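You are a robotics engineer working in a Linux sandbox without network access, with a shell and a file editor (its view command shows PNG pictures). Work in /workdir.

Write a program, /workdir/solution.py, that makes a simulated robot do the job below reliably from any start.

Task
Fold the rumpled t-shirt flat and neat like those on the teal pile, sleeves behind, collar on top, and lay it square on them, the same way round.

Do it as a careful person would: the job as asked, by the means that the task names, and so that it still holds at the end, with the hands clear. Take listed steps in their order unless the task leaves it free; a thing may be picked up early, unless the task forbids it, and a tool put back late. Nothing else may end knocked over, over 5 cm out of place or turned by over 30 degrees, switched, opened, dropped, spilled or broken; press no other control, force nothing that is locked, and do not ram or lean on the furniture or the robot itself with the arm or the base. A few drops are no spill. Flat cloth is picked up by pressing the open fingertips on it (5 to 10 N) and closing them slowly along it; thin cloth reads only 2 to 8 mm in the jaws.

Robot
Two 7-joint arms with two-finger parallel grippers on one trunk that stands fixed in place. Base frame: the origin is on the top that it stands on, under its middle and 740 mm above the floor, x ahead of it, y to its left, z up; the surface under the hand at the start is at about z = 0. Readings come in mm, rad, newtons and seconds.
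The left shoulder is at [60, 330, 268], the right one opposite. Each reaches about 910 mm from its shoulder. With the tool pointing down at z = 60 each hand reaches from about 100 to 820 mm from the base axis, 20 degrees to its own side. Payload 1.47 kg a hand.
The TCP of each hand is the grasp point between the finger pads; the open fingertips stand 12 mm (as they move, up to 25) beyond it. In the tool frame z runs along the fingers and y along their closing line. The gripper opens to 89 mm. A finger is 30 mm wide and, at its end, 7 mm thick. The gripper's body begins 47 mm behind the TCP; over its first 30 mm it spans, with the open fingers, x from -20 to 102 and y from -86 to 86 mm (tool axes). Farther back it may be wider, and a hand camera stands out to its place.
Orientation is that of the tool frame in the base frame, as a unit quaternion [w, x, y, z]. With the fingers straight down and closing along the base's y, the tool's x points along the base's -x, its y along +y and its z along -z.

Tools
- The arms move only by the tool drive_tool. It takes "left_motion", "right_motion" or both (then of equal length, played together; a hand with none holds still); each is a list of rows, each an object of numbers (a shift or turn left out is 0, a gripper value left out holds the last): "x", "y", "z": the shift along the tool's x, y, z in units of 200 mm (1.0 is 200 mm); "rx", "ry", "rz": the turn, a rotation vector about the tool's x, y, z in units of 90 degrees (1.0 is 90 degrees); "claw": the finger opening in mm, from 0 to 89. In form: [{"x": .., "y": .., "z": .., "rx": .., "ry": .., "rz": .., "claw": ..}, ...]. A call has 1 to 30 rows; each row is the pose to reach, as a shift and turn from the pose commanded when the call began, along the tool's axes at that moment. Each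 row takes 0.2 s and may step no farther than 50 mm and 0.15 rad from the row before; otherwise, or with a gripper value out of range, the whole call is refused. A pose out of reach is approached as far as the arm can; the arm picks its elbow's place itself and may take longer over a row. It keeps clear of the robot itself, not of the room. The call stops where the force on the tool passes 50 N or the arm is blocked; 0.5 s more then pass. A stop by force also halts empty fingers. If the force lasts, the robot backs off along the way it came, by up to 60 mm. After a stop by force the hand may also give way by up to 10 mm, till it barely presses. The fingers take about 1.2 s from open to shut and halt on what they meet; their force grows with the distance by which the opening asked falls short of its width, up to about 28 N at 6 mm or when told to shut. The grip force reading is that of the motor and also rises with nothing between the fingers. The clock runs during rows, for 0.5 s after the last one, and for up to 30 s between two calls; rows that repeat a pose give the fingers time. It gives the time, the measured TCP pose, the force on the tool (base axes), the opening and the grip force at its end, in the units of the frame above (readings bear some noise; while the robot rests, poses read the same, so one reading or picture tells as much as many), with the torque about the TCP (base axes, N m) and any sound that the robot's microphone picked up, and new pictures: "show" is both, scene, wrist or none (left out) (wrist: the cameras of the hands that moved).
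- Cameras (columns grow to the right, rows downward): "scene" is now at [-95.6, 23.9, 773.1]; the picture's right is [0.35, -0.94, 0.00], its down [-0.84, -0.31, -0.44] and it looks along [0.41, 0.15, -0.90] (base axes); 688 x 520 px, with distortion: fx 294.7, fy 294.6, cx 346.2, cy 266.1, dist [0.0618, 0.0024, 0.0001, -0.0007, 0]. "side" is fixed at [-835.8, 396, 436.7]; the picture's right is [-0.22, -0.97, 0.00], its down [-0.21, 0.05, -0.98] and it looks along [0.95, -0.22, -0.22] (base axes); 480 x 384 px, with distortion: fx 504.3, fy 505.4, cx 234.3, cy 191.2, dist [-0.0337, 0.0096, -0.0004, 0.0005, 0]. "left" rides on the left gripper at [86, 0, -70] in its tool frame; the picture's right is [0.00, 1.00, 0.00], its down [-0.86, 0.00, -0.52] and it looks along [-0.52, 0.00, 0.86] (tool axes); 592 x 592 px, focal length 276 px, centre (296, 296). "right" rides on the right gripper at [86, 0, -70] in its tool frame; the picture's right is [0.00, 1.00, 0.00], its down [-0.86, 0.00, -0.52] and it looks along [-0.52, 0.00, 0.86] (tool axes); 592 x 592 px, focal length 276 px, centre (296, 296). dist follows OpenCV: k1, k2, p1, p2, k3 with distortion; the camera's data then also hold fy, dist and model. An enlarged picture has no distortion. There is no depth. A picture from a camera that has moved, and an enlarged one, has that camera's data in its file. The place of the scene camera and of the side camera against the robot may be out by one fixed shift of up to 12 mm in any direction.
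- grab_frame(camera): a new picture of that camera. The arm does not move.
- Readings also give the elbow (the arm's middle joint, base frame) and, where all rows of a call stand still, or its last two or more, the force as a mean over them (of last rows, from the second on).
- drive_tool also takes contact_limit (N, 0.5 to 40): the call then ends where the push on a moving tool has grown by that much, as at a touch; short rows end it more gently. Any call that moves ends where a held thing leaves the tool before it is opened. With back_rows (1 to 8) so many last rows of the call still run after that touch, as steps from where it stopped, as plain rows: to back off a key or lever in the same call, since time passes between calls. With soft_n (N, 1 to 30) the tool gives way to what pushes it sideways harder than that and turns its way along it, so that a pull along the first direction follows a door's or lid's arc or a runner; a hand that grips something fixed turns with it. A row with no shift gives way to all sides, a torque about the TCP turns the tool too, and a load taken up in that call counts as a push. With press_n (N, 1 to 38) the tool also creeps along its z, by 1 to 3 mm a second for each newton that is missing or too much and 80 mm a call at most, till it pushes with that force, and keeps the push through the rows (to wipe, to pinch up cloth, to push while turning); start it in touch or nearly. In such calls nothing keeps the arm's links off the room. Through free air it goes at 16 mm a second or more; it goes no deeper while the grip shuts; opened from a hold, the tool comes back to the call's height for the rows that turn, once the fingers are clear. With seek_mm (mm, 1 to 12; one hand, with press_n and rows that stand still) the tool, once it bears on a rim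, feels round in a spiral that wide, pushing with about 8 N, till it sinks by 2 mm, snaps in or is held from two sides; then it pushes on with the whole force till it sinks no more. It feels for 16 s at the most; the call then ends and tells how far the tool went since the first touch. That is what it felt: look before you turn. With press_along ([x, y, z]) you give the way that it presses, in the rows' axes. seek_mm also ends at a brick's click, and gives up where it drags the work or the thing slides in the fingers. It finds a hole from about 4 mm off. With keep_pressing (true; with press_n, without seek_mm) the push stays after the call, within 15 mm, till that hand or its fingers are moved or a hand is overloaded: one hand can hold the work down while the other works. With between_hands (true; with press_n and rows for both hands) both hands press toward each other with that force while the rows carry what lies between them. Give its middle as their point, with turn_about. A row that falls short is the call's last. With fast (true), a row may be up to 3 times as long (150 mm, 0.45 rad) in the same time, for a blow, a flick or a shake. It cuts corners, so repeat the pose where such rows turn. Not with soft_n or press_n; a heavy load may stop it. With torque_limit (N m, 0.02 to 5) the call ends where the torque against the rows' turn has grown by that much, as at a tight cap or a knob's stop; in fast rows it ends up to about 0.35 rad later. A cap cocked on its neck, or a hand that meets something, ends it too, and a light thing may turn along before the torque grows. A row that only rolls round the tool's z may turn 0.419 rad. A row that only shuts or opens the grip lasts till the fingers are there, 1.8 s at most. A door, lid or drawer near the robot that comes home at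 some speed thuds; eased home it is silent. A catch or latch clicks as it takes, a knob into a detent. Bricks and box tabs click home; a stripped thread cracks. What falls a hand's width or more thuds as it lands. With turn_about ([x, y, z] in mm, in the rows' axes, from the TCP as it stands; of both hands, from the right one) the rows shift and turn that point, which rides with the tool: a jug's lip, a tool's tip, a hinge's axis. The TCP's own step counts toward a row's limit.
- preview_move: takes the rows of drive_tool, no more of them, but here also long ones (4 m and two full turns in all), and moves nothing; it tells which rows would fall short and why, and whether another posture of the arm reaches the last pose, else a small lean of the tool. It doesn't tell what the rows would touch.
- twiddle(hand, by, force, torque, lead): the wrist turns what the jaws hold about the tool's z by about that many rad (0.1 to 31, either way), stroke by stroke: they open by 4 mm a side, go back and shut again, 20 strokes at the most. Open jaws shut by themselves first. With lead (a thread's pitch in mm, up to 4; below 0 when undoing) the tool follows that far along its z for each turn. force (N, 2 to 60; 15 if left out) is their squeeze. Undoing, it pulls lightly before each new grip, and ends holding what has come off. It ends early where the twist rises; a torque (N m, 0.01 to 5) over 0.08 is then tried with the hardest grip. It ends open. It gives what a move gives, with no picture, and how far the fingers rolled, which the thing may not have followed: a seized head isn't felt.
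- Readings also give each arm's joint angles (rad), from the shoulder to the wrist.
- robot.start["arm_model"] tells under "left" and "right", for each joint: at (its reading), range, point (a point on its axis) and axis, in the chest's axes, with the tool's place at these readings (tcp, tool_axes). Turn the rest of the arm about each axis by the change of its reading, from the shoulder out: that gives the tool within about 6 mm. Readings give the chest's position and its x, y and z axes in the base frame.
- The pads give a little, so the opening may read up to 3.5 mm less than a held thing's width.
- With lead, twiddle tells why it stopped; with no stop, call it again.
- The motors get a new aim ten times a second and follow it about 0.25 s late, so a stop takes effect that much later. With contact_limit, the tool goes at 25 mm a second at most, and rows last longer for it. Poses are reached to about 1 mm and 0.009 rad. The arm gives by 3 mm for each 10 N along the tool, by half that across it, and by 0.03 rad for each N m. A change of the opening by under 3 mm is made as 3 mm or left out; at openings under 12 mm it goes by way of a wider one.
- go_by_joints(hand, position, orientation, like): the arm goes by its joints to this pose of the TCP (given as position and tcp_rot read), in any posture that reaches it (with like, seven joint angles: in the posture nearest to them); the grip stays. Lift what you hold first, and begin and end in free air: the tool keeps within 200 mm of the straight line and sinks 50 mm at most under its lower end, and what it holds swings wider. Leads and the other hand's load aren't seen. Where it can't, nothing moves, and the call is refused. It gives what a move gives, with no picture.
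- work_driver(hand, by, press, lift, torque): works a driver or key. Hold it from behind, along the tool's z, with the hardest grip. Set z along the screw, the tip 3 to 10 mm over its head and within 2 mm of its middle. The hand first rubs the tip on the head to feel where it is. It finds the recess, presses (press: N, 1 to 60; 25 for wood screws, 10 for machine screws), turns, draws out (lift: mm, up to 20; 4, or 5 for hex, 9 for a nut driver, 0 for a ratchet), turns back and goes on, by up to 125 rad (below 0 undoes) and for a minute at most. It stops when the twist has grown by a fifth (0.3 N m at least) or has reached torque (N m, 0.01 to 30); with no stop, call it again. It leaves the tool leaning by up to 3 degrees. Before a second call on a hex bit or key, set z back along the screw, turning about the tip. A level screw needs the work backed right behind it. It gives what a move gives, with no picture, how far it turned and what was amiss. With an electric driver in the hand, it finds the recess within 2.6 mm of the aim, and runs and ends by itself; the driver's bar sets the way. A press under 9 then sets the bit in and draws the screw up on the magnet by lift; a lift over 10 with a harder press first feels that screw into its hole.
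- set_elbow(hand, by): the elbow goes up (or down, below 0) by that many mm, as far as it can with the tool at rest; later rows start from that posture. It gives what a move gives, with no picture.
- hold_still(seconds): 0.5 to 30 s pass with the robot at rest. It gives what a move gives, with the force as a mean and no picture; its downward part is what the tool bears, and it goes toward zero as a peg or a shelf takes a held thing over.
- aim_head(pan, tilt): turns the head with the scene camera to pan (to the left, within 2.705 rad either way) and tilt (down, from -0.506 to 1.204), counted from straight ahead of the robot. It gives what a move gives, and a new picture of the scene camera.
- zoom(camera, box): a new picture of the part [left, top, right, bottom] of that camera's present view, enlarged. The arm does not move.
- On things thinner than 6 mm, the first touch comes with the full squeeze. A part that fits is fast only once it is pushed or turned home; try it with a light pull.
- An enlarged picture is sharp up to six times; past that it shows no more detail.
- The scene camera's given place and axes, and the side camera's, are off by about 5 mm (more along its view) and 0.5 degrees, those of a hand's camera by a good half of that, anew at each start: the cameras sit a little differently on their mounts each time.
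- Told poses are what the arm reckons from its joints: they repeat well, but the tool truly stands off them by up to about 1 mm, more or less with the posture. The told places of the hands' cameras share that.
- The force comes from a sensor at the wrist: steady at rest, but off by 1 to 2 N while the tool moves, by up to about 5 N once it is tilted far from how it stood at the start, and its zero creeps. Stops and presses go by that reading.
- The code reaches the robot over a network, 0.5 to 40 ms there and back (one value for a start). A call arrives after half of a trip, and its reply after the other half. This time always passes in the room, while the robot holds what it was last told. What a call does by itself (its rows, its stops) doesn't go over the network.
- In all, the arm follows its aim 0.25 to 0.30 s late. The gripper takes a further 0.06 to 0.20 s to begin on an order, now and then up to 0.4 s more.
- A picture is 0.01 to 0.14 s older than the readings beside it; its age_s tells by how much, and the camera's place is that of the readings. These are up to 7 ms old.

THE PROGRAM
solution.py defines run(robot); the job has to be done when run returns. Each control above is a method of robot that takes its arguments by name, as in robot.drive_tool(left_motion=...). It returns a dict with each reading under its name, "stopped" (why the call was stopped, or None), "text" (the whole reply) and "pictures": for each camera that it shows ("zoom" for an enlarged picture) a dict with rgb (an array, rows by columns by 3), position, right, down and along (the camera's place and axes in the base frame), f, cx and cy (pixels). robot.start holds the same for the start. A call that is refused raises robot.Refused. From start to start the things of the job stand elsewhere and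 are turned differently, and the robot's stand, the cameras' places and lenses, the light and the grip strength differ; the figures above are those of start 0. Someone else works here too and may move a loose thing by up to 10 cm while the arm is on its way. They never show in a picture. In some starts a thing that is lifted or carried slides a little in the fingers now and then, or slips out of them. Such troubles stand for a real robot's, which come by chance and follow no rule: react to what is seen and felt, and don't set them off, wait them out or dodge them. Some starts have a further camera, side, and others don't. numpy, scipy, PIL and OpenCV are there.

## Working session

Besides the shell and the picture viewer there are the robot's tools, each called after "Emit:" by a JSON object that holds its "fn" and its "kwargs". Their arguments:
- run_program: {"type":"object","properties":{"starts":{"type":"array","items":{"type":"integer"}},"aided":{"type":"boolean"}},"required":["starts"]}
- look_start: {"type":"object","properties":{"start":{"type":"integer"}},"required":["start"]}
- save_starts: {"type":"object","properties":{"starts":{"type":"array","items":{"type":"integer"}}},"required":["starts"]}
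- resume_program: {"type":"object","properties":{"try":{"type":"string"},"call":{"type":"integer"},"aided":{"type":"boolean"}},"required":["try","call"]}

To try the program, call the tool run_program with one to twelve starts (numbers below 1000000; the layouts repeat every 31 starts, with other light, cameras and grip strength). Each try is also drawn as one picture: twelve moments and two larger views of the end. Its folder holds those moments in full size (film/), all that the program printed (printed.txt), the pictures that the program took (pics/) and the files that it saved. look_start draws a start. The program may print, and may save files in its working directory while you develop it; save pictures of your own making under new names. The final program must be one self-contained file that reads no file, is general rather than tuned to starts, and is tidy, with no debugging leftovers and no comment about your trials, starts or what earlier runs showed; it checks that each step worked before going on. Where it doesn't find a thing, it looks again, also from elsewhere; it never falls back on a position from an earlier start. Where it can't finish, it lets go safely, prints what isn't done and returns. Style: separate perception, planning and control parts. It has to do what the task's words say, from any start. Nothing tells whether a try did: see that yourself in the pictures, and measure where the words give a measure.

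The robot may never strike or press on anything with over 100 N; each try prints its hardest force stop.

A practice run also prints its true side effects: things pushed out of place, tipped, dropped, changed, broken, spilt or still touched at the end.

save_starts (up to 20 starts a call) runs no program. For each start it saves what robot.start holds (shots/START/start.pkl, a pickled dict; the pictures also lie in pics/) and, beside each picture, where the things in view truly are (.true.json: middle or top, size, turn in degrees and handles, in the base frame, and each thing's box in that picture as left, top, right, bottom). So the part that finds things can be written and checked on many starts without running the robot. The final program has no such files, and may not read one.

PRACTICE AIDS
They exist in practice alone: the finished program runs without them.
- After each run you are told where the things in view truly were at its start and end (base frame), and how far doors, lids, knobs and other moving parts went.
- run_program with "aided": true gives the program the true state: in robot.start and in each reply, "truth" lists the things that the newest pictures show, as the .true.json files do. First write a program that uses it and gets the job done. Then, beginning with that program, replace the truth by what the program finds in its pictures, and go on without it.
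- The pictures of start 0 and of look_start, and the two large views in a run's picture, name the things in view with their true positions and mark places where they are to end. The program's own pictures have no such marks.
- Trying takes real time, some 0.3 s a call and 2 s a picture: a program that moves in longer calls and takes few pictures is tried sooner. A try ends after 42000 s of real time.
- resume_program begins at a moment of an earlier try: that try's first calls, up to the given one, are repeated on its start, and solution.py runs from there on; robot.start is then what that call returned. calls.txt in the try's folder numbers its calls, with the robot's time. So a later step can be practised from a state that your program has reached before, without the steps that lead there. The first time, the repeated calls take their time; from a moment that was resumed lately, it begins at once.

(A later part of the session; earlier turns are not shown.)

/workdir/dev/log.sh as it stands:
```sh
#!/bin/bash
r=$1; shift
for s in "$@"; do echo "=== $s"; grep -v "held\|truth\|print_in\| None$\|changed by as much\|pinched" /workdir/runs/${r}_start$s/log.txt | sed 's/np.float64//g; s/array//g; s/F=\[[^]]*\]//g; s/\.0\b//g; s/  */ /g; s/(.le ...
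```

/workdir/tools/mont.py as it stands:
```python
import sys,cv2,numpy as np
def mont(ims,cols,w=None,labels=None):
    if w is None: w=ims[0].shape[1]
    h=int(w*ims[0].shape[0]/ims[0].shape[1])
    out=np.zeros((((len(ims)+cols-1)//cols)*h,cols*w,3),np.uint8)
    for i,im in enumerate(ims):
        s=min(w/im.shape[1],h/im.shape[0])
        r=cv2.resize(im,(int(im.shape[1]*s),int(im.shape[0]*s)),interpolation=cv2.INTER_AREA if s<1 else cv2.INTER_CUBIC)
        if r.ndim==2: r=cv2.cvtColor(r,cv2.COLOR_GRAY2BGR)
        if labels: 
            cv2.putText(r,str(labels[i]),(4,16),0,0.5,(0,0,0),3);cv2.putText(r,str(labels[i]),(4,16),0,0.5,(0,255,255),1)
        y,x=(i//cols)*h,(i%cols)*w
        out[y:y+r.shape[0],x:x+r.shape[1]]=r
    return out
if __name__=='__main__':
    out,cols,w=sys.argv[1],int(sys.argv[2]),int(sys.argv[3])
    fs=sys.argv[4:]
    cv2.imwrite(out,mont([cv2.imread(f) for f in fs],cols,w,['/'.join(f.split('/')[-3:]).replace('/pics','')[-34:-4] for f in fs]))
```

```bash
cd /workdir; cat dev/looks.py; python dev/states.py 013 62 50 56; dev/log.sh 013 62 50 56 | grep -v "pile\|fitted" | cut -c1-120
```

```text
"""looks.py out cols run starts... : top-down maps of every look that preceded an errand"""
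import sys,glob,pickle,os,re; os.environ['OMP_NUM_THREADS']='1'; sys.path[:0]=['/workdir/tools']
exec(''.join(open(f).read() for f in sorted(glob.glob('/workdir/src/[ab]*.py'))))
from mont import mont
def load(f):
    d=pickle.load(open(f[:-4]+'.pkl','rb')); d['pic']['rgb']=cv2.imread(f[:-4]+'.png')[...,::-1].copy(); d['shirt']=next((t for t in d['truth'] or [] if t['name']=='teal t-shirt'),None); return d
def topdown(d,c=None,half=(230,300),mm=2,z=4,marks=True):
    t=d['shirt']; c=np.array(t['centre'][:2]) if c is None else c
    g=c-np.moveaxis(np.indices((int(2*half[0]/mm),int(2*half[1]/mm))),0,-1)*mm+half
    im=cv2.remap(d['pic']['rgb'][...,::-1],pixels(d['pic'],raised(g,z)).astype(np.float32),None,cv2.INTER_LINEAR)
    if t and marks:
        for p,col in zip(t['own_corners']+[t['neck']],[(255,255,255)]*2+[(0,160,255)]*2+[(0,0,255)]):
            q=(c+half-p[:2])/mm; cv2.circle(im,(int(q[1]),int(q[0])),3,col,-1 if p[2]<6 else 1)
    return im
if __name__=='__main__':
    out,cols,run=sys.argv[1:4]; ims=[];lab=[]
    for s in sys.argv[4:]:
        fs=sorted(glob.glob(f'/workdir/runs/{run}_start{s}/[0-9]*.png')); last='start'
        for f,g in zip(fs,fs[1:]+['']):
            if 'look' in f and 'look' not in g:
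                d=load(f)
                if d['shirt']: ims.append(topdown(d)); lab.append(f"{s}/{os.path.basename(f)[:3]} {last}")
            elif 'scene' in f: last=os.path.basename(f)[4:].split('_')[0]
    cv2.imwrite(out,mont(ims,int(cols),ims[0].shape[1],lab))
=== 62
[54s#26] pic6 area 357 seen 0.99 len 266
[54s#26] ERRAND draw out 0 ('left',) pinch [184. 275. 0.] 110 0 landing [ 482. -260. 550.] [482. 235. 25.] 90 
[91s#43] pic7 area 449 seen 1.00 len 388
[91s#43] ERRAND spread 0  pinch [486. 63. 0.] 94 352 landing [539. 343. 320.] [254. 343. 25.] 90 
[144s#67] pic8 area 671 seen 0.98 len 444
[144s#67] ERRAND draw out 0 ('left',) pinch [241. 132. 0.] -107 0 landing [482. 280. 550.] [ 482. -215. 25.] -90 
[174s#79] pic9 area 481 seen 1.00 len 410
[174s#79] ERRAND spread 0  pinch [487. -31. 0.] 82 374 landing [539. 343. 320.] [254. 343. 25.] 90 
[223s#108] pic10 area 479 seen 1.00 len 423
[223s#108] ERRAND draw out 0 ('left',) pinch [230. 167. 0.] -109 0 landing [482. 280. 550.] [ 482. -215. 25.] -90 
[257s#121] pic11 area 455 seen 1.00 len 422
[257s#121] ERRAND spread 0  pinch [450. -25. 0.] 98 387 landing [539. 343. 320.] [254. 343. 25.] 90 
[305s#148] pic12 area 510 seen 1.00 len 437
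[305s#148] hem [[388, 505], [236, 548]]
[305s#148] an option has no plan
[305s#148] ERRAND draw out 0 ('left',) pinch [224. 150. 0.] -118 0 landing [482. 280. 550.] [ 482. -215. 25.] -90 
[333s#160] pic13 area 425 seen 1.00 len 433
[333s#160] ERRAND spread 0  pinch [479. -22. 0.] 92 399 landing [539. 343. 320.] [254. 343. 25.] 90 
[374s#180] pic14 area 535 seen 1.00 len 453
[374s#180] hem [[388, 505], [238, 557]]
[374s#180] an option has no plan
[374s#180] ERRAND draw out 0 ('left',) pinch [230. 146. 0.] -97 0 landing [482. 280. 550.] [ 482. -215. 25.] -90 
[404s#194] pic15 area 443 seen 1.00 len 431
[404s#194] ERRAND spread 0  pinch [465. -18. 0.] 94 395 landing [539. 343. 320.] [254. 343. 25.] 90 
[449s#219] pic16 area 458 seen 1.00 len 442
[449s#219] ERRAND draw out 0 ('left',) pinch [229. 160. 0.] -108 0 landing [482. 280. 550.] [ 482. -215. 25.] -90 
[483s#232] pic17 area 432 seen 1.00 len 434
[483s#232] ERRAND spread 0  pinch [456. -23. 0.] 97 399 landing [539. 343. 320.] [254. 343. 25.] 90 
=== 50
[36s#14] pic5 area 350 seen 1.00 len 268
[36s#14] ERRAND draw out 0 ('left',) pinch [206. 126. 0.] 96 0 landing [ 311. -103. 550.] [311. 392. 25.] 90 
[69s#31] pic6 area 478 seen 1.00 len 403
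[69s#31] ERRAND spread 0  pinch [306. 219. 0.] 89 367 landing [539. 147. 320.] [254. 147. 25.] 90 
[112s#49] pic7 area 764 seen 1.00 len 467
[112s#49] ERRAND draw out 0 ('left',) pinch [219. -77. 0.] -121 0 landing [311. 437. 550.] [311. -58. 25.] -90 
[150s#67] pic8 area 523 seen 1.00 len 427
[150s#67] an option has no plan
[150s#67] ERRAND draw out 0 ('left',) pinch [301. -45. 0.] -98 0 landing [311. 437. 550.] [311. -58. 25.] -90 
[192s#86] pic9 area 496 seen 1.00 len 428
[192s#86] ERRAND spread 0  pinch [293. 141. 0.] 94 392 landing [539. 147. 320.] [254. 147. 25.] 90 
[227s#104] pic10 area 947 seen 1.00 len 458
[227s#104] ERRAND draw out 0 ('left',) pinch [225. -62. 0.] -122 0 landing [311. 437. 550.] [311. -58. 25.] -90 
[267s#124] pic11 area 437 seen 1.00 len 427
[267s#124] ERRAND spread 0  pinch [317. 143. 0.] 85 392 landing [539. 147. 320.] [254. 147. 25.] 90 
[303s#142] pic12 area 592 seen 1.00 len 451
[303s#142] ERRAND draw out 0 ('left',) pinch [233. -54. 0.] -94 0 landing [311. 437. 550.] [311. -58. 25.] -90 
[348s#160] pic13 area 529 seen 1.00 len 437
[348s#160] an option has no plan
[348s#160] ERRAND draw out 0 ('left',) pinch [306. -51. 0.] -90 0 landing [311. 437. 550.] [311. -58. 25.] -90 
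[393s#178] pic14 area 576 seen 1.00 len 441
[393s#178] ERRAND spread 0  pinch [299. 146. 0.] 91 406 landing [539. 147. 320.] [254. 147. 25.] 90 
[435s#196] pic15 area 643 seen 1.00 len 455
[435s#196] hem [[223, 352], [364, 283]]
[435s#196] ERRAND lay -1  pinch [293. 317. 0.] 154 157 landing [542. 152. 432.] [159. 49. 25.] 105 
[442s#200] A step went wrong: the shirt has been moved
[448s#203] pic16 area 646 seen 1.00 len 456
[448s#203] ERRAND draw out 0 ('left',) pinch [214. 352. 0.] 176 0 landing [ 311. -103. 550.] [311. 392. 25.] 135 
=== 56
[35s#17] pic5 area 337 seen 1.00 len 263
[35s#17] ERRAND draw out 0 ('right',) pinch [ 375. -235. 0.] -58 0 landing [422. 107. 550.] [ 253. -359. 25.] -110 
[66s#30] pic6 area 491 seen 1.00 len 425
[66s#30] an option has no plan
[66s#30] ERRAND draw out 0 ('right',) pinch [ 252. -370. 0.] -117 0 landing [422. 107. 550.] [ 253. -359. 25.] -110 
[109s#53] pic7 area 575 seen 1.00 len 412
[109s#53] ERRAND spread 0  pinch [ 325. -189. 0.] 71 377 landing [ 520. -226. 320.] [ 235. -226. 25.] 90 
[155s#76] pic8 area 626 seen 1.00 len 450
[155s#76] hem [[366, -87], [223, -35]]
[155s#76] ERRAND lay -1  pinch [295. -61. 0.] 160 153 landing [ 535. -147. 432.] [ 178. -147. 25.] 90 
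[188s#88] hanging (np.int64(426), np.True_)
[206s#97] pic10 area 954 seen 0.78 len 440
[206s#97] ERRAND draw out 0 ('right',) pinch [142. -61. 0.] 141 0 landing [ 238. -401. 550.] [407. 64. 25.] 70 
[249s#118] pic11 area 524 seen 1.00 len 441
[249s#118] ERRAND spread 0  pinch [ 339. -124. 0.] 72 405 landing [ 520. -226. 320.] [ 235. -226. 25.] 90 
[297s#139] pic12 area 748 seen 1.00 len 459
[297s#139] ERRAND draw out 0 ('right',) pinch [231. -18. 0.] 112 0 landing [ 238. -401. 550.] [407. 64. 25.] 70 
[346s#161] pic13 area 540 seen 0.99 len 437
[346s#161] ERRAND spread 0  pinch [ 331. -116. 0.] 69 402 landing [ 520. -226. 320.] [ 235. -226. 25.] 90 
[392s#183] pic14 area 591 seen 1.00 len 456
[392s#183] ERRAND draw out 0 ('right',) pinch [230. -27. 0.] 91 0 landing [ 238. -401. 550.] [407. 64. 25.] 70 
[435s#204] pic15 area 440 seen 1.00 len 431
[435s#204] ERRAND spread 0  pinch [ 354. -120. 0.] 75 396 landing [ 520. -226. 320.] [ 235. -226. 25.] 90 
[480s#227] pic16 area 576 seen 0.99 len 469
[480s#227] ERRAND draw out 0 ('right',) pinch [233. -23. 0.] 100 0 landing [ 238. -401. 550.] [407. 64. 25.] 70 
[523s#247] pic17 area 564 seen 1.00 len 456
[523s#247] ERRAND spread 0  pinch [ 335. -132. 0.] 67 420 landing [ 520. -226. 320.] [ 235. -226. 25.] 90 
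```

View /workdir/view/a.png

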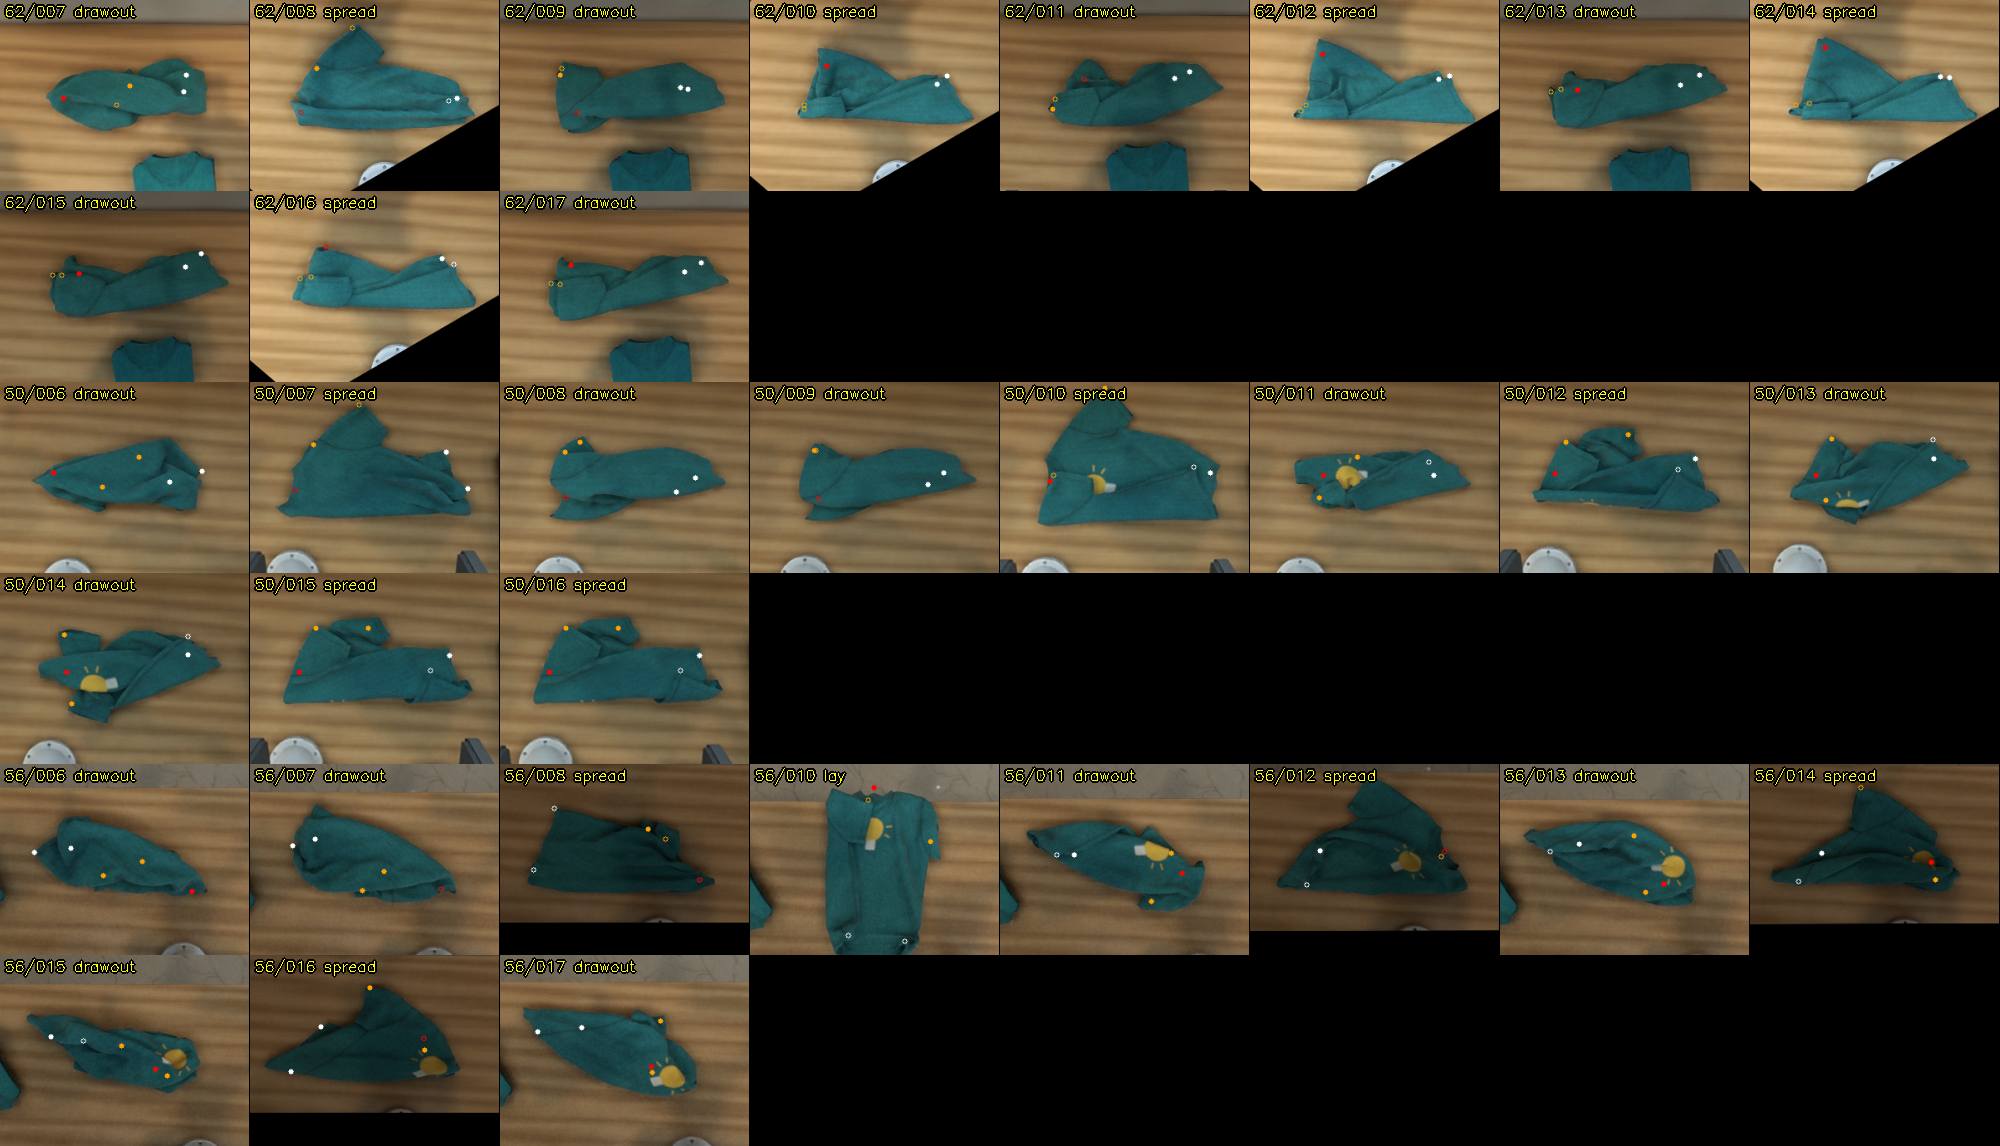

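```bash
cd /workdir; python dev/states.py 013 32 40 46 60 92 135 137 157; dev/log.sh 013 32 40 46 60 92 135 137 157 | grep -v "pile\|fitted\|PACK\|local\|seen ext\|fold_line\|body" | cut -c1-112
```

```text
=== 32
[41s#17] pic6 area 340 seen 0.96 len 250
[41s#17] ERRAND draw out 0 ('left',) pinch [185. 93. 0.] 93 0 landing [311. -84. 550.] [311. 411. 25.] 90 
[81s#39] pic7 area 488 seen 1.00 len 414
[81s#39] ERRAND spread 0  pinch [326. 226. 0.] 94 378 landing [539. 167. 320.] [254. 167. 25.] 90 
[132s#62] pic8 area 794 seen 1.00 len 516
[132s#62] hem [[416, 58], [237, -62]]
[132s#62] ERRAND lay -1  pinch [327. -2. 0.] 34 216 landing [575. 88. 432.] [178. 88. 25.] 90 
[160s#74] hanging (np.int64(422), np.False_)
[180s#86] pic10 area 1248 seen 0.92 len 505
[180s#86] end_places [[497, 230], [501, -20]]
[180s#86] ERRAND lay 1  pinch [499. 105. 0.] 91 250 landing [547. 168. 417.] [178. 69. 25.] 105 
[208s#96] hanging (np.int64(374), np.True_)
[224s#105] pic12 area 1151 seen 1.00 len 467
[224s#105] ERRAND halve 1  pinch [293. 106. 0.] 110 245 landing [274. -9. 265.] [380. 175. 12.] 150 
[302s#139] pic15 area 783 seen 0.98 len 416
[312s#145] ERRAND stack 0  pinch [425. 62. 0.] 58 134 landing [ 261. -153. 422.] [ 261. -151. 56.] 183 
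[388s#199] pic36 area 46 seen 0.76 len 283
[388s#199] hem [[182, -338], [336, -340]]
[388s#199] an option has no plan
[388s#199] an option has no plan
[388s#199] an option has no plan
[388s#199] an option has no plan
[388s#199] an option has no plan
[388s#199] an option has no plan
[388s#199] an option has no plan
[388s#199] A step went wrong: no way was found to take hold of the shirt
[422s#218] ! left hand out of reach, approached as far as the arm can: row 8 (row 8: the arm would meet the othe
[422s#219] pic43 area 47 seen 0.81 len 305
[422s#219] hem [[197, -351], [362, -343]]
[422s#219] an option has no plan
[422s#219] an option has no plan
[422s#219] an option has no plan
[422s#219] an option has no plan
[422s#219] an option has no plan
[422s#219] an option has no plan
[422s#219] an option has no plan
[422s#219] A step went wrong: no way was found to take hold of the shirt
[427s#223] pic45 area 49 seen 0.73 len 298
[427s#223] an option has no plan
[427s#223] an option has no plan
[427s#223] an option has no plan
[427s#223] an option has no plan
[427s#223] an option has no plan
[427s#223] an option has no plan
[427s#223] A step went wrong: no way was found to take hold of the shirt
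[432s#227] pic47 area 55 seen 0.71 len 304
[432s#227] an option has no plan
[432s#227] an option has no plan
[432s#227] an option has no plan
[432s#227] an option has no plan
[432s#227] ERRAND draw out 0 ('left',) pinch [ 153. -150. 0.] 176 0 landing [311. -84. 550.] [311. 411. 25.] 180
[441s#231] A step went wrong: a hand has no cloth
[450s#238] ! left hand out of reach, approached as far as the arm can: row 8 (row 8: the arm would meet the othe
[450s#239] pic49 area 48 seen 0.72 len 292
[450s#239] an option has no plan
[450s#239] an option has no plan
[450s#239] an option has no plan
[450s#239] an option has no plan
[450s#239] an option has no plan
[450s#239] an option has no plan
[450s#239] A step went wrong: no way was found to take hold of the shirt
[455s#243] pic51 area 48 seen 0.77 len 271
[455s#243] an option has no plan
[455s#243] an option has no plan
[455s#243] an option has no plan
[455s#243] an option has no plan
[455s#243] an option has no plan
[455s#243] an option has no plan
[455s#243] A step went wrong: no way was found to take hold of the shirt
=== 40
[41s#19] pic5 area 352 seen 1.00 len 270
[41s#19] ERRAND draw out 0 ('right',) pinch [ 353. -406. 0.] -65 0 landing [425. 280. 550.] [ 425. -215. 25.] -9
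[77s#32] pic6 area 519 seen 0.97 len 440
[77s#32] shoulders [[389, -77], [374, 173]]
[77s#32] ERRAND lay 1  pinch [381. 48. 0.] 94 251 landing [ 520. -245. 417.] [ 178. -245. 25.] 90 
[102s#43] hanging (300, np.False_)
[125s#53] pic8 area 907 seen 0.93 len 443
[125s#53] hem [[396, -190], [152, -109]]
[125s#53] ERRAND lay -1  pinch [ 274. -149. 0.] 162 256 landing [ 535. -245. 432.] [ 178. -245. 25.] 90 
[153s#64] hanging (np.int64(398), np.True_)
[174s#74] pic10 area 1156 seen 0.82 len 467
[174s#74] ERRAND halve -1  pinch [ 364. -260. 0.] 87 245 landing [ 386. -283. 265.] [ 280. -100. 12.] 30 
[229s#105] pic13 area 809 seen 0.84 len 412
[231s#107] ERRAND stack 0  pinch [ 397. -108. 0.] 120 134 landing [226. 0. 422.] [225. -2. 56.] -5 
[353s#202] ERRAND draw out 0 ('right',) pinch [147. 40. 57.] 175 0 landing [ 425. -260. 550.] [425. 235. 25.] 90
[386s#217] pic41 area 311 seen 0.68 len 295
[386s#217] hem [[380, 95], [415, 272]]
[386s#217] ERRAND lay -1  pinch [397. 183. 0.] 79 180 landing [ 535. -245. 432.] [ 178. -245. 25.] 90 
[411s#228] hanging (300, np.False_)
[436s#242] pic43 area 582 seen 1.00 len 351
[436s#242] hem [[157, -348], [152, -145]]
[436s#242] an option has no plan
[436s#242] ERRAND draw out 0 ('right',) pinch [ 149. -139. 0.] 121 0 landing [ 425. -260. 550.] [425. 235. 25.] 
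[469s#256] pic44 area 357 seen 0.73 len 356
[469s#256] ERRAND spread 0  pinch [456. 71. 0.] 101 321 landing [ 520. -324. 320.] [ 235. -324. 25.] 90 
[515s#277] pic45 area 495 seen 1.00 len 395
[515s#277] ERRAND draw out 0 ('right',) pinch [ 226. -511. 0.] -104 0 landing [425. 280. 550.] [ 425. -215. 25.]
[565s#301] pic47 area 531 seen 0.74 len 419
[565s#301] ERRAND spread 0  pinch [445. -33. 0.] 86 385 landing [ 520. -324. 320.] [ 235. -324. 25.] 90 
[609s#322] pic48 area 663 seen 1.00 len 448
[609s#322] ERRAND draw out 0 ('right',) pinch [ 236. -100. 0.] 89 0 landing [ 425. -260. 550.] [425. 235. 25.] 9
=== 46
[50s#22] pic6 area 361 seen 1.00 len 272
[50s#22] ERRAND draw out 0 ('right',) pinch [ 278. -427. 0.] -75 0 landing [422. -50. 550.] [ 253. -516. 25.] -1
[88s#41] pic7 area 500 seen 1.00 len 443
[88s#41] ERRAND spread 0  pinch [ 313. -325. 0.] 72 407 landing [ 520. -363. 320.] [ 235. -363. 25.] 90 
[138s#61] pic8 area 900 seen 0.92 len 483
[138s#61] hem [[413, -242], [213, -156]]
[138s#61] ERRAND lay -1  pinch [ 313. -199. 0.] 157 218 landing [ 535. -324. 432.] [ 178. -324. 25.] 90 
[165s#72] hanging (np.int64(406), np.True_)
[194s#86] ! left hand out of reach, approached as far as the arm can: row 8 (row 8: the arm would meet the other
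[199s#89] pic11 area 1235 seen 0.78 len 490
[199s#89] ERRAND halve -1  pinch [ 343. -318. 0.] 87 245 landing [ 442. -285. 265.] [ 230. -285. 12.] 90 
[242s#112] pic14 area 755 seen 0.93 len 423
[252s#118] ERRAND stack 0  pinch [ 290. -193. 0.] 179 134 landing [292. -16. 422.] [293. -17. 56.] 25 
[373s#204] ERRAND draw out 0 ('right',) pinch [204. -21. 57.] -155 0 landing [422. -50. 550.] [ 253. -516. 25.] 
[415s#227] pic47 area 386 seen 0.99 len 307
[415s#227] ERRAND spread 0  pinch [ 276. -417. 0.] 76 271 landing [ 520. -363. 320.] [ 235. -363. 25.] 90 
[477s#255] pic49 area 374 seen 0.97 len 345
[477s#255] ERRAND draw out 0 ('right',) pinch [ 226. -512. 0.] -109 0 landing [422. -50. 550.] [ 253. -516. 25.]
[526s#282] pic50 area 389 seen 0.92 len 344
[526s#282] ERRAND spread 0  pinch [ 302. -378. 0.] 73 309 landing [ 520. -363. 320.] [ 235. -363. 25.] 90 
[571s#302] pic51 area 672 seen 0.93 len 388
[571s#302] ERRAND draw out 0 ('right',) pinch [ 198. -496. 0.] -132 0 landing [422. -50. 550.] [ 253. -516. 25.]
[617s#324] pic52 area 626 seen 1.00 len 443
[617s#324] ERRAND spread 0  pinch [ 300. -317. 0.] 76 407 landing [ 520. -363. 320.] [ 235. -363. 25.] 90 
[675s#351] pic54 area 816 seen 1.00 len 482
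[675s#351] ERRAND draw out 0 ('right',) pinch [ 214. -591. 0.] -126 0 landing [422. -50. 550.] [ 253. -516. 25.]
=== 60
[41s#20] pic5 area 357 seen 1.00 len 273
[41s#20] ERRAND draw out 0 ('right',) pinch [ 241. -324. 0.] -41 0 landing [311. -15. 550.] [ 311. -510. 25.] -4
[72s#33] pic6 area 466 seen 1.00 len 428
[72s#33] ERRAND spread 0  pinch [ 311. -329. 0.] 92 392 landing [ 539. -265. 320.] [ 254. -265. 25.] 90 
[118s#53] pic7 area 782 seen 1.00 len 492
[118s#53] hem [[439, -162], [247, -38]]
[118s#53] ERRAND lay -1  pinch [ 343. -100. 0.] 147 229 landing [ 535. -206. 432.] [ 178. -206. 25.] 90 
[145s#64] hanging (np.int64(422), np.True_)
[163s#73] pic9 area 1174 seen 0.79 len 494
[163s#73] ERRAND halve -1  pinch [ 342. -208. 0.] 90 245 landing [ 386. -225. 265.] [280. -41. 12.] 30 
[236s#105] pic12 area 713 seen 1.00 len 412
[247s#111] ERRAND stack 0  pinch [394. -86. 0.] 120 134 landing [282. 62. 422.] [282. 60. 56.] 14 
[311s#171] STACKED [] 
=== 92
[29s#12] pic4 area 356 seen 1.00 len 270
[29s#12] hem [[189, 260], [290, 110]]
[29s#12] ERRAND lay -1  pinch [240. 185. 0.] 124 180 landing [515. 10. 432.] [178. 10. 25.] 90 
[62s#29] hanging (np.int64(314), np.False_)
[88s#49] SLIDE [265. 493.] [329. 390.]
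[134s#69] pic10 area 941 seen 0.90 len 426
[134s#69] hem [[441, 135], [154, 105]]
[134s#69] ERRAND lay -1  pinch [298. 120. 0.] 6 288 landing [515. 10. 432.] [178. 10. 25.] 90 
[167s#80] hanging (np.int64(426), np.False_)
[185s#91] ! left hand out of reach, approached as far as the arm can: row 4 (row 4: the arm would meet the other
[191s#96] pic12 area 1035 seen 0.96 len 458
[191s#96] shoulders [[382, -105], [139, -161]]
[191s#96] hem [[178, 179], [372, 191]]
[191s#96] ERRAND lay 1  pinch [ 260. -133. 0.] 13 249 landing [520. 10. 417.] [178. 10. 25.] 90 
[224s#111] hanging (np.int64(386), np.True_)
[244s#122] pic14 area 1090 seen 0.83 len 448
[244s#122] ERRAND halve 1  pinch [320. 32. 0.] 84 245 landing [218. 10. 265.] [430. 10. 12.] 90 
[289s#148] pic17 area 740 seen 1.00 len 417
[294s#151] ERRAND stack 0  pinch [363. -81. 0.] 1 134 landing [388. 347. 422.] [390. 345. 56.] 33 
[404s#228] ERRAND draw out 0 ('right',) pinch [302. 329. 57.] -147 0 landing [403. 244. 550.] [ 234. -221. 25.] 
[435s#243] pic49 area 319 seen 1.00 len 291
[435s#243] hem [[353, -149], [233, -261]]
[435s#243] ERRAND lay -1  pinch [ 293. -205. 0.] 43 165 landing [515. 10. 432.] [178. 10. 25.] 90 
[460s#253] hanging (np.int64(306), np.False_)
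[484s#271] pic51 area 680 seen 1.00 len 380
[484s#271] shoulders [[401, -19], [166, -99]]
[484s#271] hem [[154, -84], [167, 101]]
[484s#271] ERRAND lay 1  pinch [283. -59. 0.] 19 248 landing [520. 10. 417.] [178. 10. 25.] 90 
[511s#282] hanging (np.int64(410), np.True_)
[532s#295] pic53 area 1120 seen 0.84 len 465
[532s#295] end_places [[482, -111], [459, 162]]
[532s#295] ERRAND lay -1  pinch [470. 26. 0.] 95 275 landing [515. 10. 432.] [178. 10. 25.] 90 
[561s#306] hanging (np.int64(362), np.False_)
[582s#317] pic55 area 1069 seen 0.91 len 459
[582s#317] end_places [[472, 79], [419, -166]]
[582s#317] ERRAND lay 1  pinch [445. -43. 0.] 78 251 landing [520. 10. 417.] [178. 10. 25.] 90 
[607s#326] hanging (np.int64(374), np.True_)
[626s#337] pic57 area 1264 seen 0.80 len 491
[626s#337] ERRAND halve 1  pinch [318. -3. 0.] 91 245 landing [218. 10. 265.] [430. 10. 12.] 90 
[668s#361] SLIDE [321. 409.] [265. 493.]
=== 135
[37s#17] SLIDE [194. 499.] [280. 390.]
[61s#25] slid l: [292. 539. 181.] z=[-0.03 -0.4 -0.91] o=69.9 r: [ 380. -399. 385.] z=[-0.01 0. -1. ] o=88.8 
[86s#34] pic8 area 355 seen 1.00 len 270
[86s#34] ERRAND draw out 0 ('right',) pinch [334. 9. 0.] -70 0 landing [311. 241. 550.] [ 311. -254. 25.] -90 
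[115s#48] pic9 area 517 seen 0.97 len 425
[115s#48] ERRAND spread 0  pinch [302. -72. 0.] 93 390 landing [520. -10. 320.] [235. -10. 25.] 90 
[160s#68] pic10 area 818 seen 1.00 len 498
[160s#68] hem [[425, 85], [212, 227]]
[160s#68] ERRAND lay -1  pinch [318. 156. 0.] 146 256 landing [535. 10. 432.] [178. 10. 25.] 90 
[193s#88] hanging (np.int64(390), np.True_)
[213s#99] pic12 area 1217 seen 0.71 len 492
[213s#99] ERRAND halve -1  pinch [364. -9. 0.] 83 245 landing [409. 89. 265.] [259. -61. 12.] 135 
[282s#120] pic15 area 812 seen 0.94 len 450
[286s#123] ERRAND halve 1  pinch [246. -64. 0.] -47 245 landing [218. 10. 265.] [430. 10. 12.] 90 
[364s#158] pic19 area 831 seen 1.00 len 442
[368s#161] ERRAND stack 0  pinch [372. -89. 0.] 1 134 landing [308. 313. 422.] [307. 311. 56.] -4 
[466s#229] ERRAND draw out 0 ('right',) pinch [228. 350. 57.] 176 0 landing [ 311. -299. 550.] [311. 196. 25.] 9
[506s#247] pic47 area 328 seen 0.99 len 285
[506s#247] ERRAND draw out 0 ('right',) pinch [311. 212. 0.] 79 0 landing [ 311. -299. 550.] [311. 196. 25.] 90 
[544s#270] pic48 area 328 seen 1.00 len 269
[544s#270] hem [[230, 55], [301, 200]]
[544s#270] ERRAND lay -1  pinch [266. 128. 0.] 64 161 landing [535. 10. 432.] [178. 10. 25.] 90 
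[569s#279] hanging (300, np.False_)
[589s#292] pic50 area 565 seen 0.96 len 363
[589s#292] ERRAND draw out 0 ('right',) pinch [426. 103. 0.] 36 0 landing [ 311. -299. 550.] [311. 196. 25.] 90 
[630s#311] pic51 area 560 seen 0.93 len 498
[630s#311] ERRAND spread 0  pinch [298. -37. 0.] 86 463 landing [520. -10. 320.] [235. -10. 25.] 90 
[671s#330] SLIDE [285. 407.] [194. 499.]
[695s#336] slid l: [362. 489. 180.] z=[-0.41 0.02 -0.91] o=69.9 r: [ 380. -400. 385.] z=[ 0. 0. -1.] o=39.6 
[704s#339] SLIDE [222. 487.] [194. 499.]
[717s#341] slid l: [360. 488. 180.] z=[-0.41 0.03 -0.91] o=69.9 r: [ 380. -400. 385.] z=[ 0. 0. -1.] o=39.6 
=== 137
[44s#17] pic6 area 359 seen 0.73 len 271
[44s#17] ERRAND draw out 0 ('right',) pinch [335. -7. 0.] -50 0 landing [330. 260. 550.] [ 330. -235. 25.] -90 
[82s#36] pic8 area 506 seen 0.87 len 437
[82s#36] ERRAND spread 0  pinch [317. -33. 0.] 96 401 landing [520. -10. 320.] [235. -10. 25.] 90 
[129s#54] pic9 area 807 seen 0.96 len 502
[129s#54] hem [[427, 83], [216, 224]]
[129s#54] ERRAND lay -1  pinch [321. 154. 0.] 146 254 landing [535. 10. 432.] [178. 10. 25.] 90 
[160s#74] hanging (np.int64(406), np.True_)
[183s#87] pic12 area 1200 seen 0.71 len 483
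[183s#87] ERRAND halve -1  pinch [360. -3. 0.] 93 245 landing [409. 89. 265.] [259. -61. 12.] 135 
[250s#111] pic16 area 782 seen 0.90 len 425
[256s#115] ERRAND halve 1  pinch [257. -69. 0.] -45 245 landing [218. 10. 265.] [430. 10. 12.] 90 
[336s#149] pic20 area 827 seen 0.92 len 431
[341s#152] ERRAND stack 0  pinch [372. -88. 0.] 1 134 landing [313. 338. 422.] [314. 336. 56.] 18 
[452s#226] ERRAND draw out 0 ('right',) pinch [225. 343. 57.] -162 0 landing [ 330. -280. 550.] [330. 215. 25.] 
[496s#249] pic50 area 316 seen 0.92 len 296
[496s#249] ERRAND draw out 0 ('right',) pinch [314. 249. 0.] 89 0 landing [ 330. -280. 550.] [330. 215. 25.] 90 
[528s#263] pic51 area 323 seen 1.00 len 291
[528s#263] ERRAND draw out 0 ('right',) pinch [328. 226. 0.] 90 0 landing [ 330. -280. 550.] [330. 215. 25.] 90 
[558s#277] pic52 area 333 seen 1.00 len 293
[558s#277] ERRAND draw out 0 ('right',) pinch [330. 217. 0.] 77 0 landing [ 330. -280. 550.] [330. 215. 25.] 90 
[590s#293] pic53 area 352 seen 0.99 len 296
[590s#293] ERRAND draw out 0 ('right',) pinch [319. 221. 0.] 85 0 landing [ 330. -280. 550.] [330. 215. 25.] 90 
[620s#307] pic54 area 418 seen 1.00 len 330
[620s#307] ERRAND spread 0  pinch [368. 82. 0.] 108 297 landing [520. -10. 320.] [235. -10. 25.] 90 
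=== 157
[36s#14] pic5 area 355 seen 1.00 len 271
[36s#14] ERRAND draw out 0 ('right',) pinch [ 281. -111. 0.] -88 0 landing [330. 201. 550.] [ 330. -294. 25.] -9
[70s#30] pic6 area 542 seen 1.00 len 413
[70s#30] ERRAND spread 0  pinch [ 313. -103. 0.] 96 378 landing [539. -49. 320.] [254. -49. 25.] 90 
[115s#50] pic7 area 791 seen 1.00 len 466
[115s#50] hem [[448, 20], [370, -194]]
[115s#50] ERRAND lay -1  pinch [409. -87. 0.] 70 227 landing [535. 10. 432.] [178. 10. 25.] 90 
[146s#61] hanging (np.int64(394), np.False_)
[164s#72] pic9 area 1303 seen 0.92 len 470
[164s#72] shoulders [[440, -154], [197, -202]]
[164s#72] hem [[397, 186], [159, 158]]
[164s#72] ERRAND lay 1  pinch [ 318. -178. 0.] 11 248 landing [540. 10. 417.] [178. 10. 25.] 90 
[206s#95] hanging (np.int64(402), np.False_)
[225s#106] pic11 area 1072 seen 0.82 len 452
[225s#106] hem [[472, 147], [489, -98]]
[225s#106] ERRAND lay -1  pinch [481. 24. 0.] 94 245 landing [535. 10. 432.] [178. 10. 25.] 90 
[250s#117] hanging (np.int64(426), np.True_)
[270s#128] pic13 area 1074 seen 0.80 len 457
[270s#128] ERRAND halve -1  pinch [364. 13. 0.] 94 245 landing [409. -89. 265.] [259. 61. 12.] 45 
[333s#149] pic16 area 707 seen 1.00 len 371
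[342s#154] ERRAND stack 0  pinch [370. 87. 0.] 135 134 landing [342. 263. 422.] [342. 261. 56.] 1 
[478s#237] ERRAND draw out 0 ('right',) pinch [259. 294. 57.] -179 0 landing [ 330. -339. 550.] [330. 156. 25.] 
[512s#251] pic52 area 330 seen 1.00 len 319
[512s#251] hem [[258, 33], [390, -79]]
[512s#251] ERRAND lay -1  pinch [324. -23. 0.] 140 173 landing [535. 10. 432.] [178. 10. 25.] 90 
[540s#263] hanging (300, np.False_)
[561s#275] pic54 area 598 seen 1.00 len 385
[561s#275] end_places [[318, 196], [327, -67]]
[561s#275] ERRAND lay 1  pinch [323. 65. 0.] 92 263 landing [540. 10. 417.] [178. 10. 25.] 90 
[586s#285] hanging (np.int64(386), np.False_)
[609s#301] pic56 area 611 seen 1.00 len 389
[609s#301] shoulders [[258, 142], [458, -5]]
[609s#301] hem [[402, -77], [186, -131]]
[609s#301] ERRAND lay 1  pinch [358. 69. 0.] 144 248 landing [540. 10. 417.] [178. 10. 25.] 90 
[632s#312] hanging (np.int64(346), np.False_)
[657s#330] pic58 area 661 seen 1.00 len 394
[657s#330] ERRAND draw out 0 ('right',) pinch [ 172. -151. 0.] -132 0 landing [330. 201. 550.] [ 330. -294. 25.]
```

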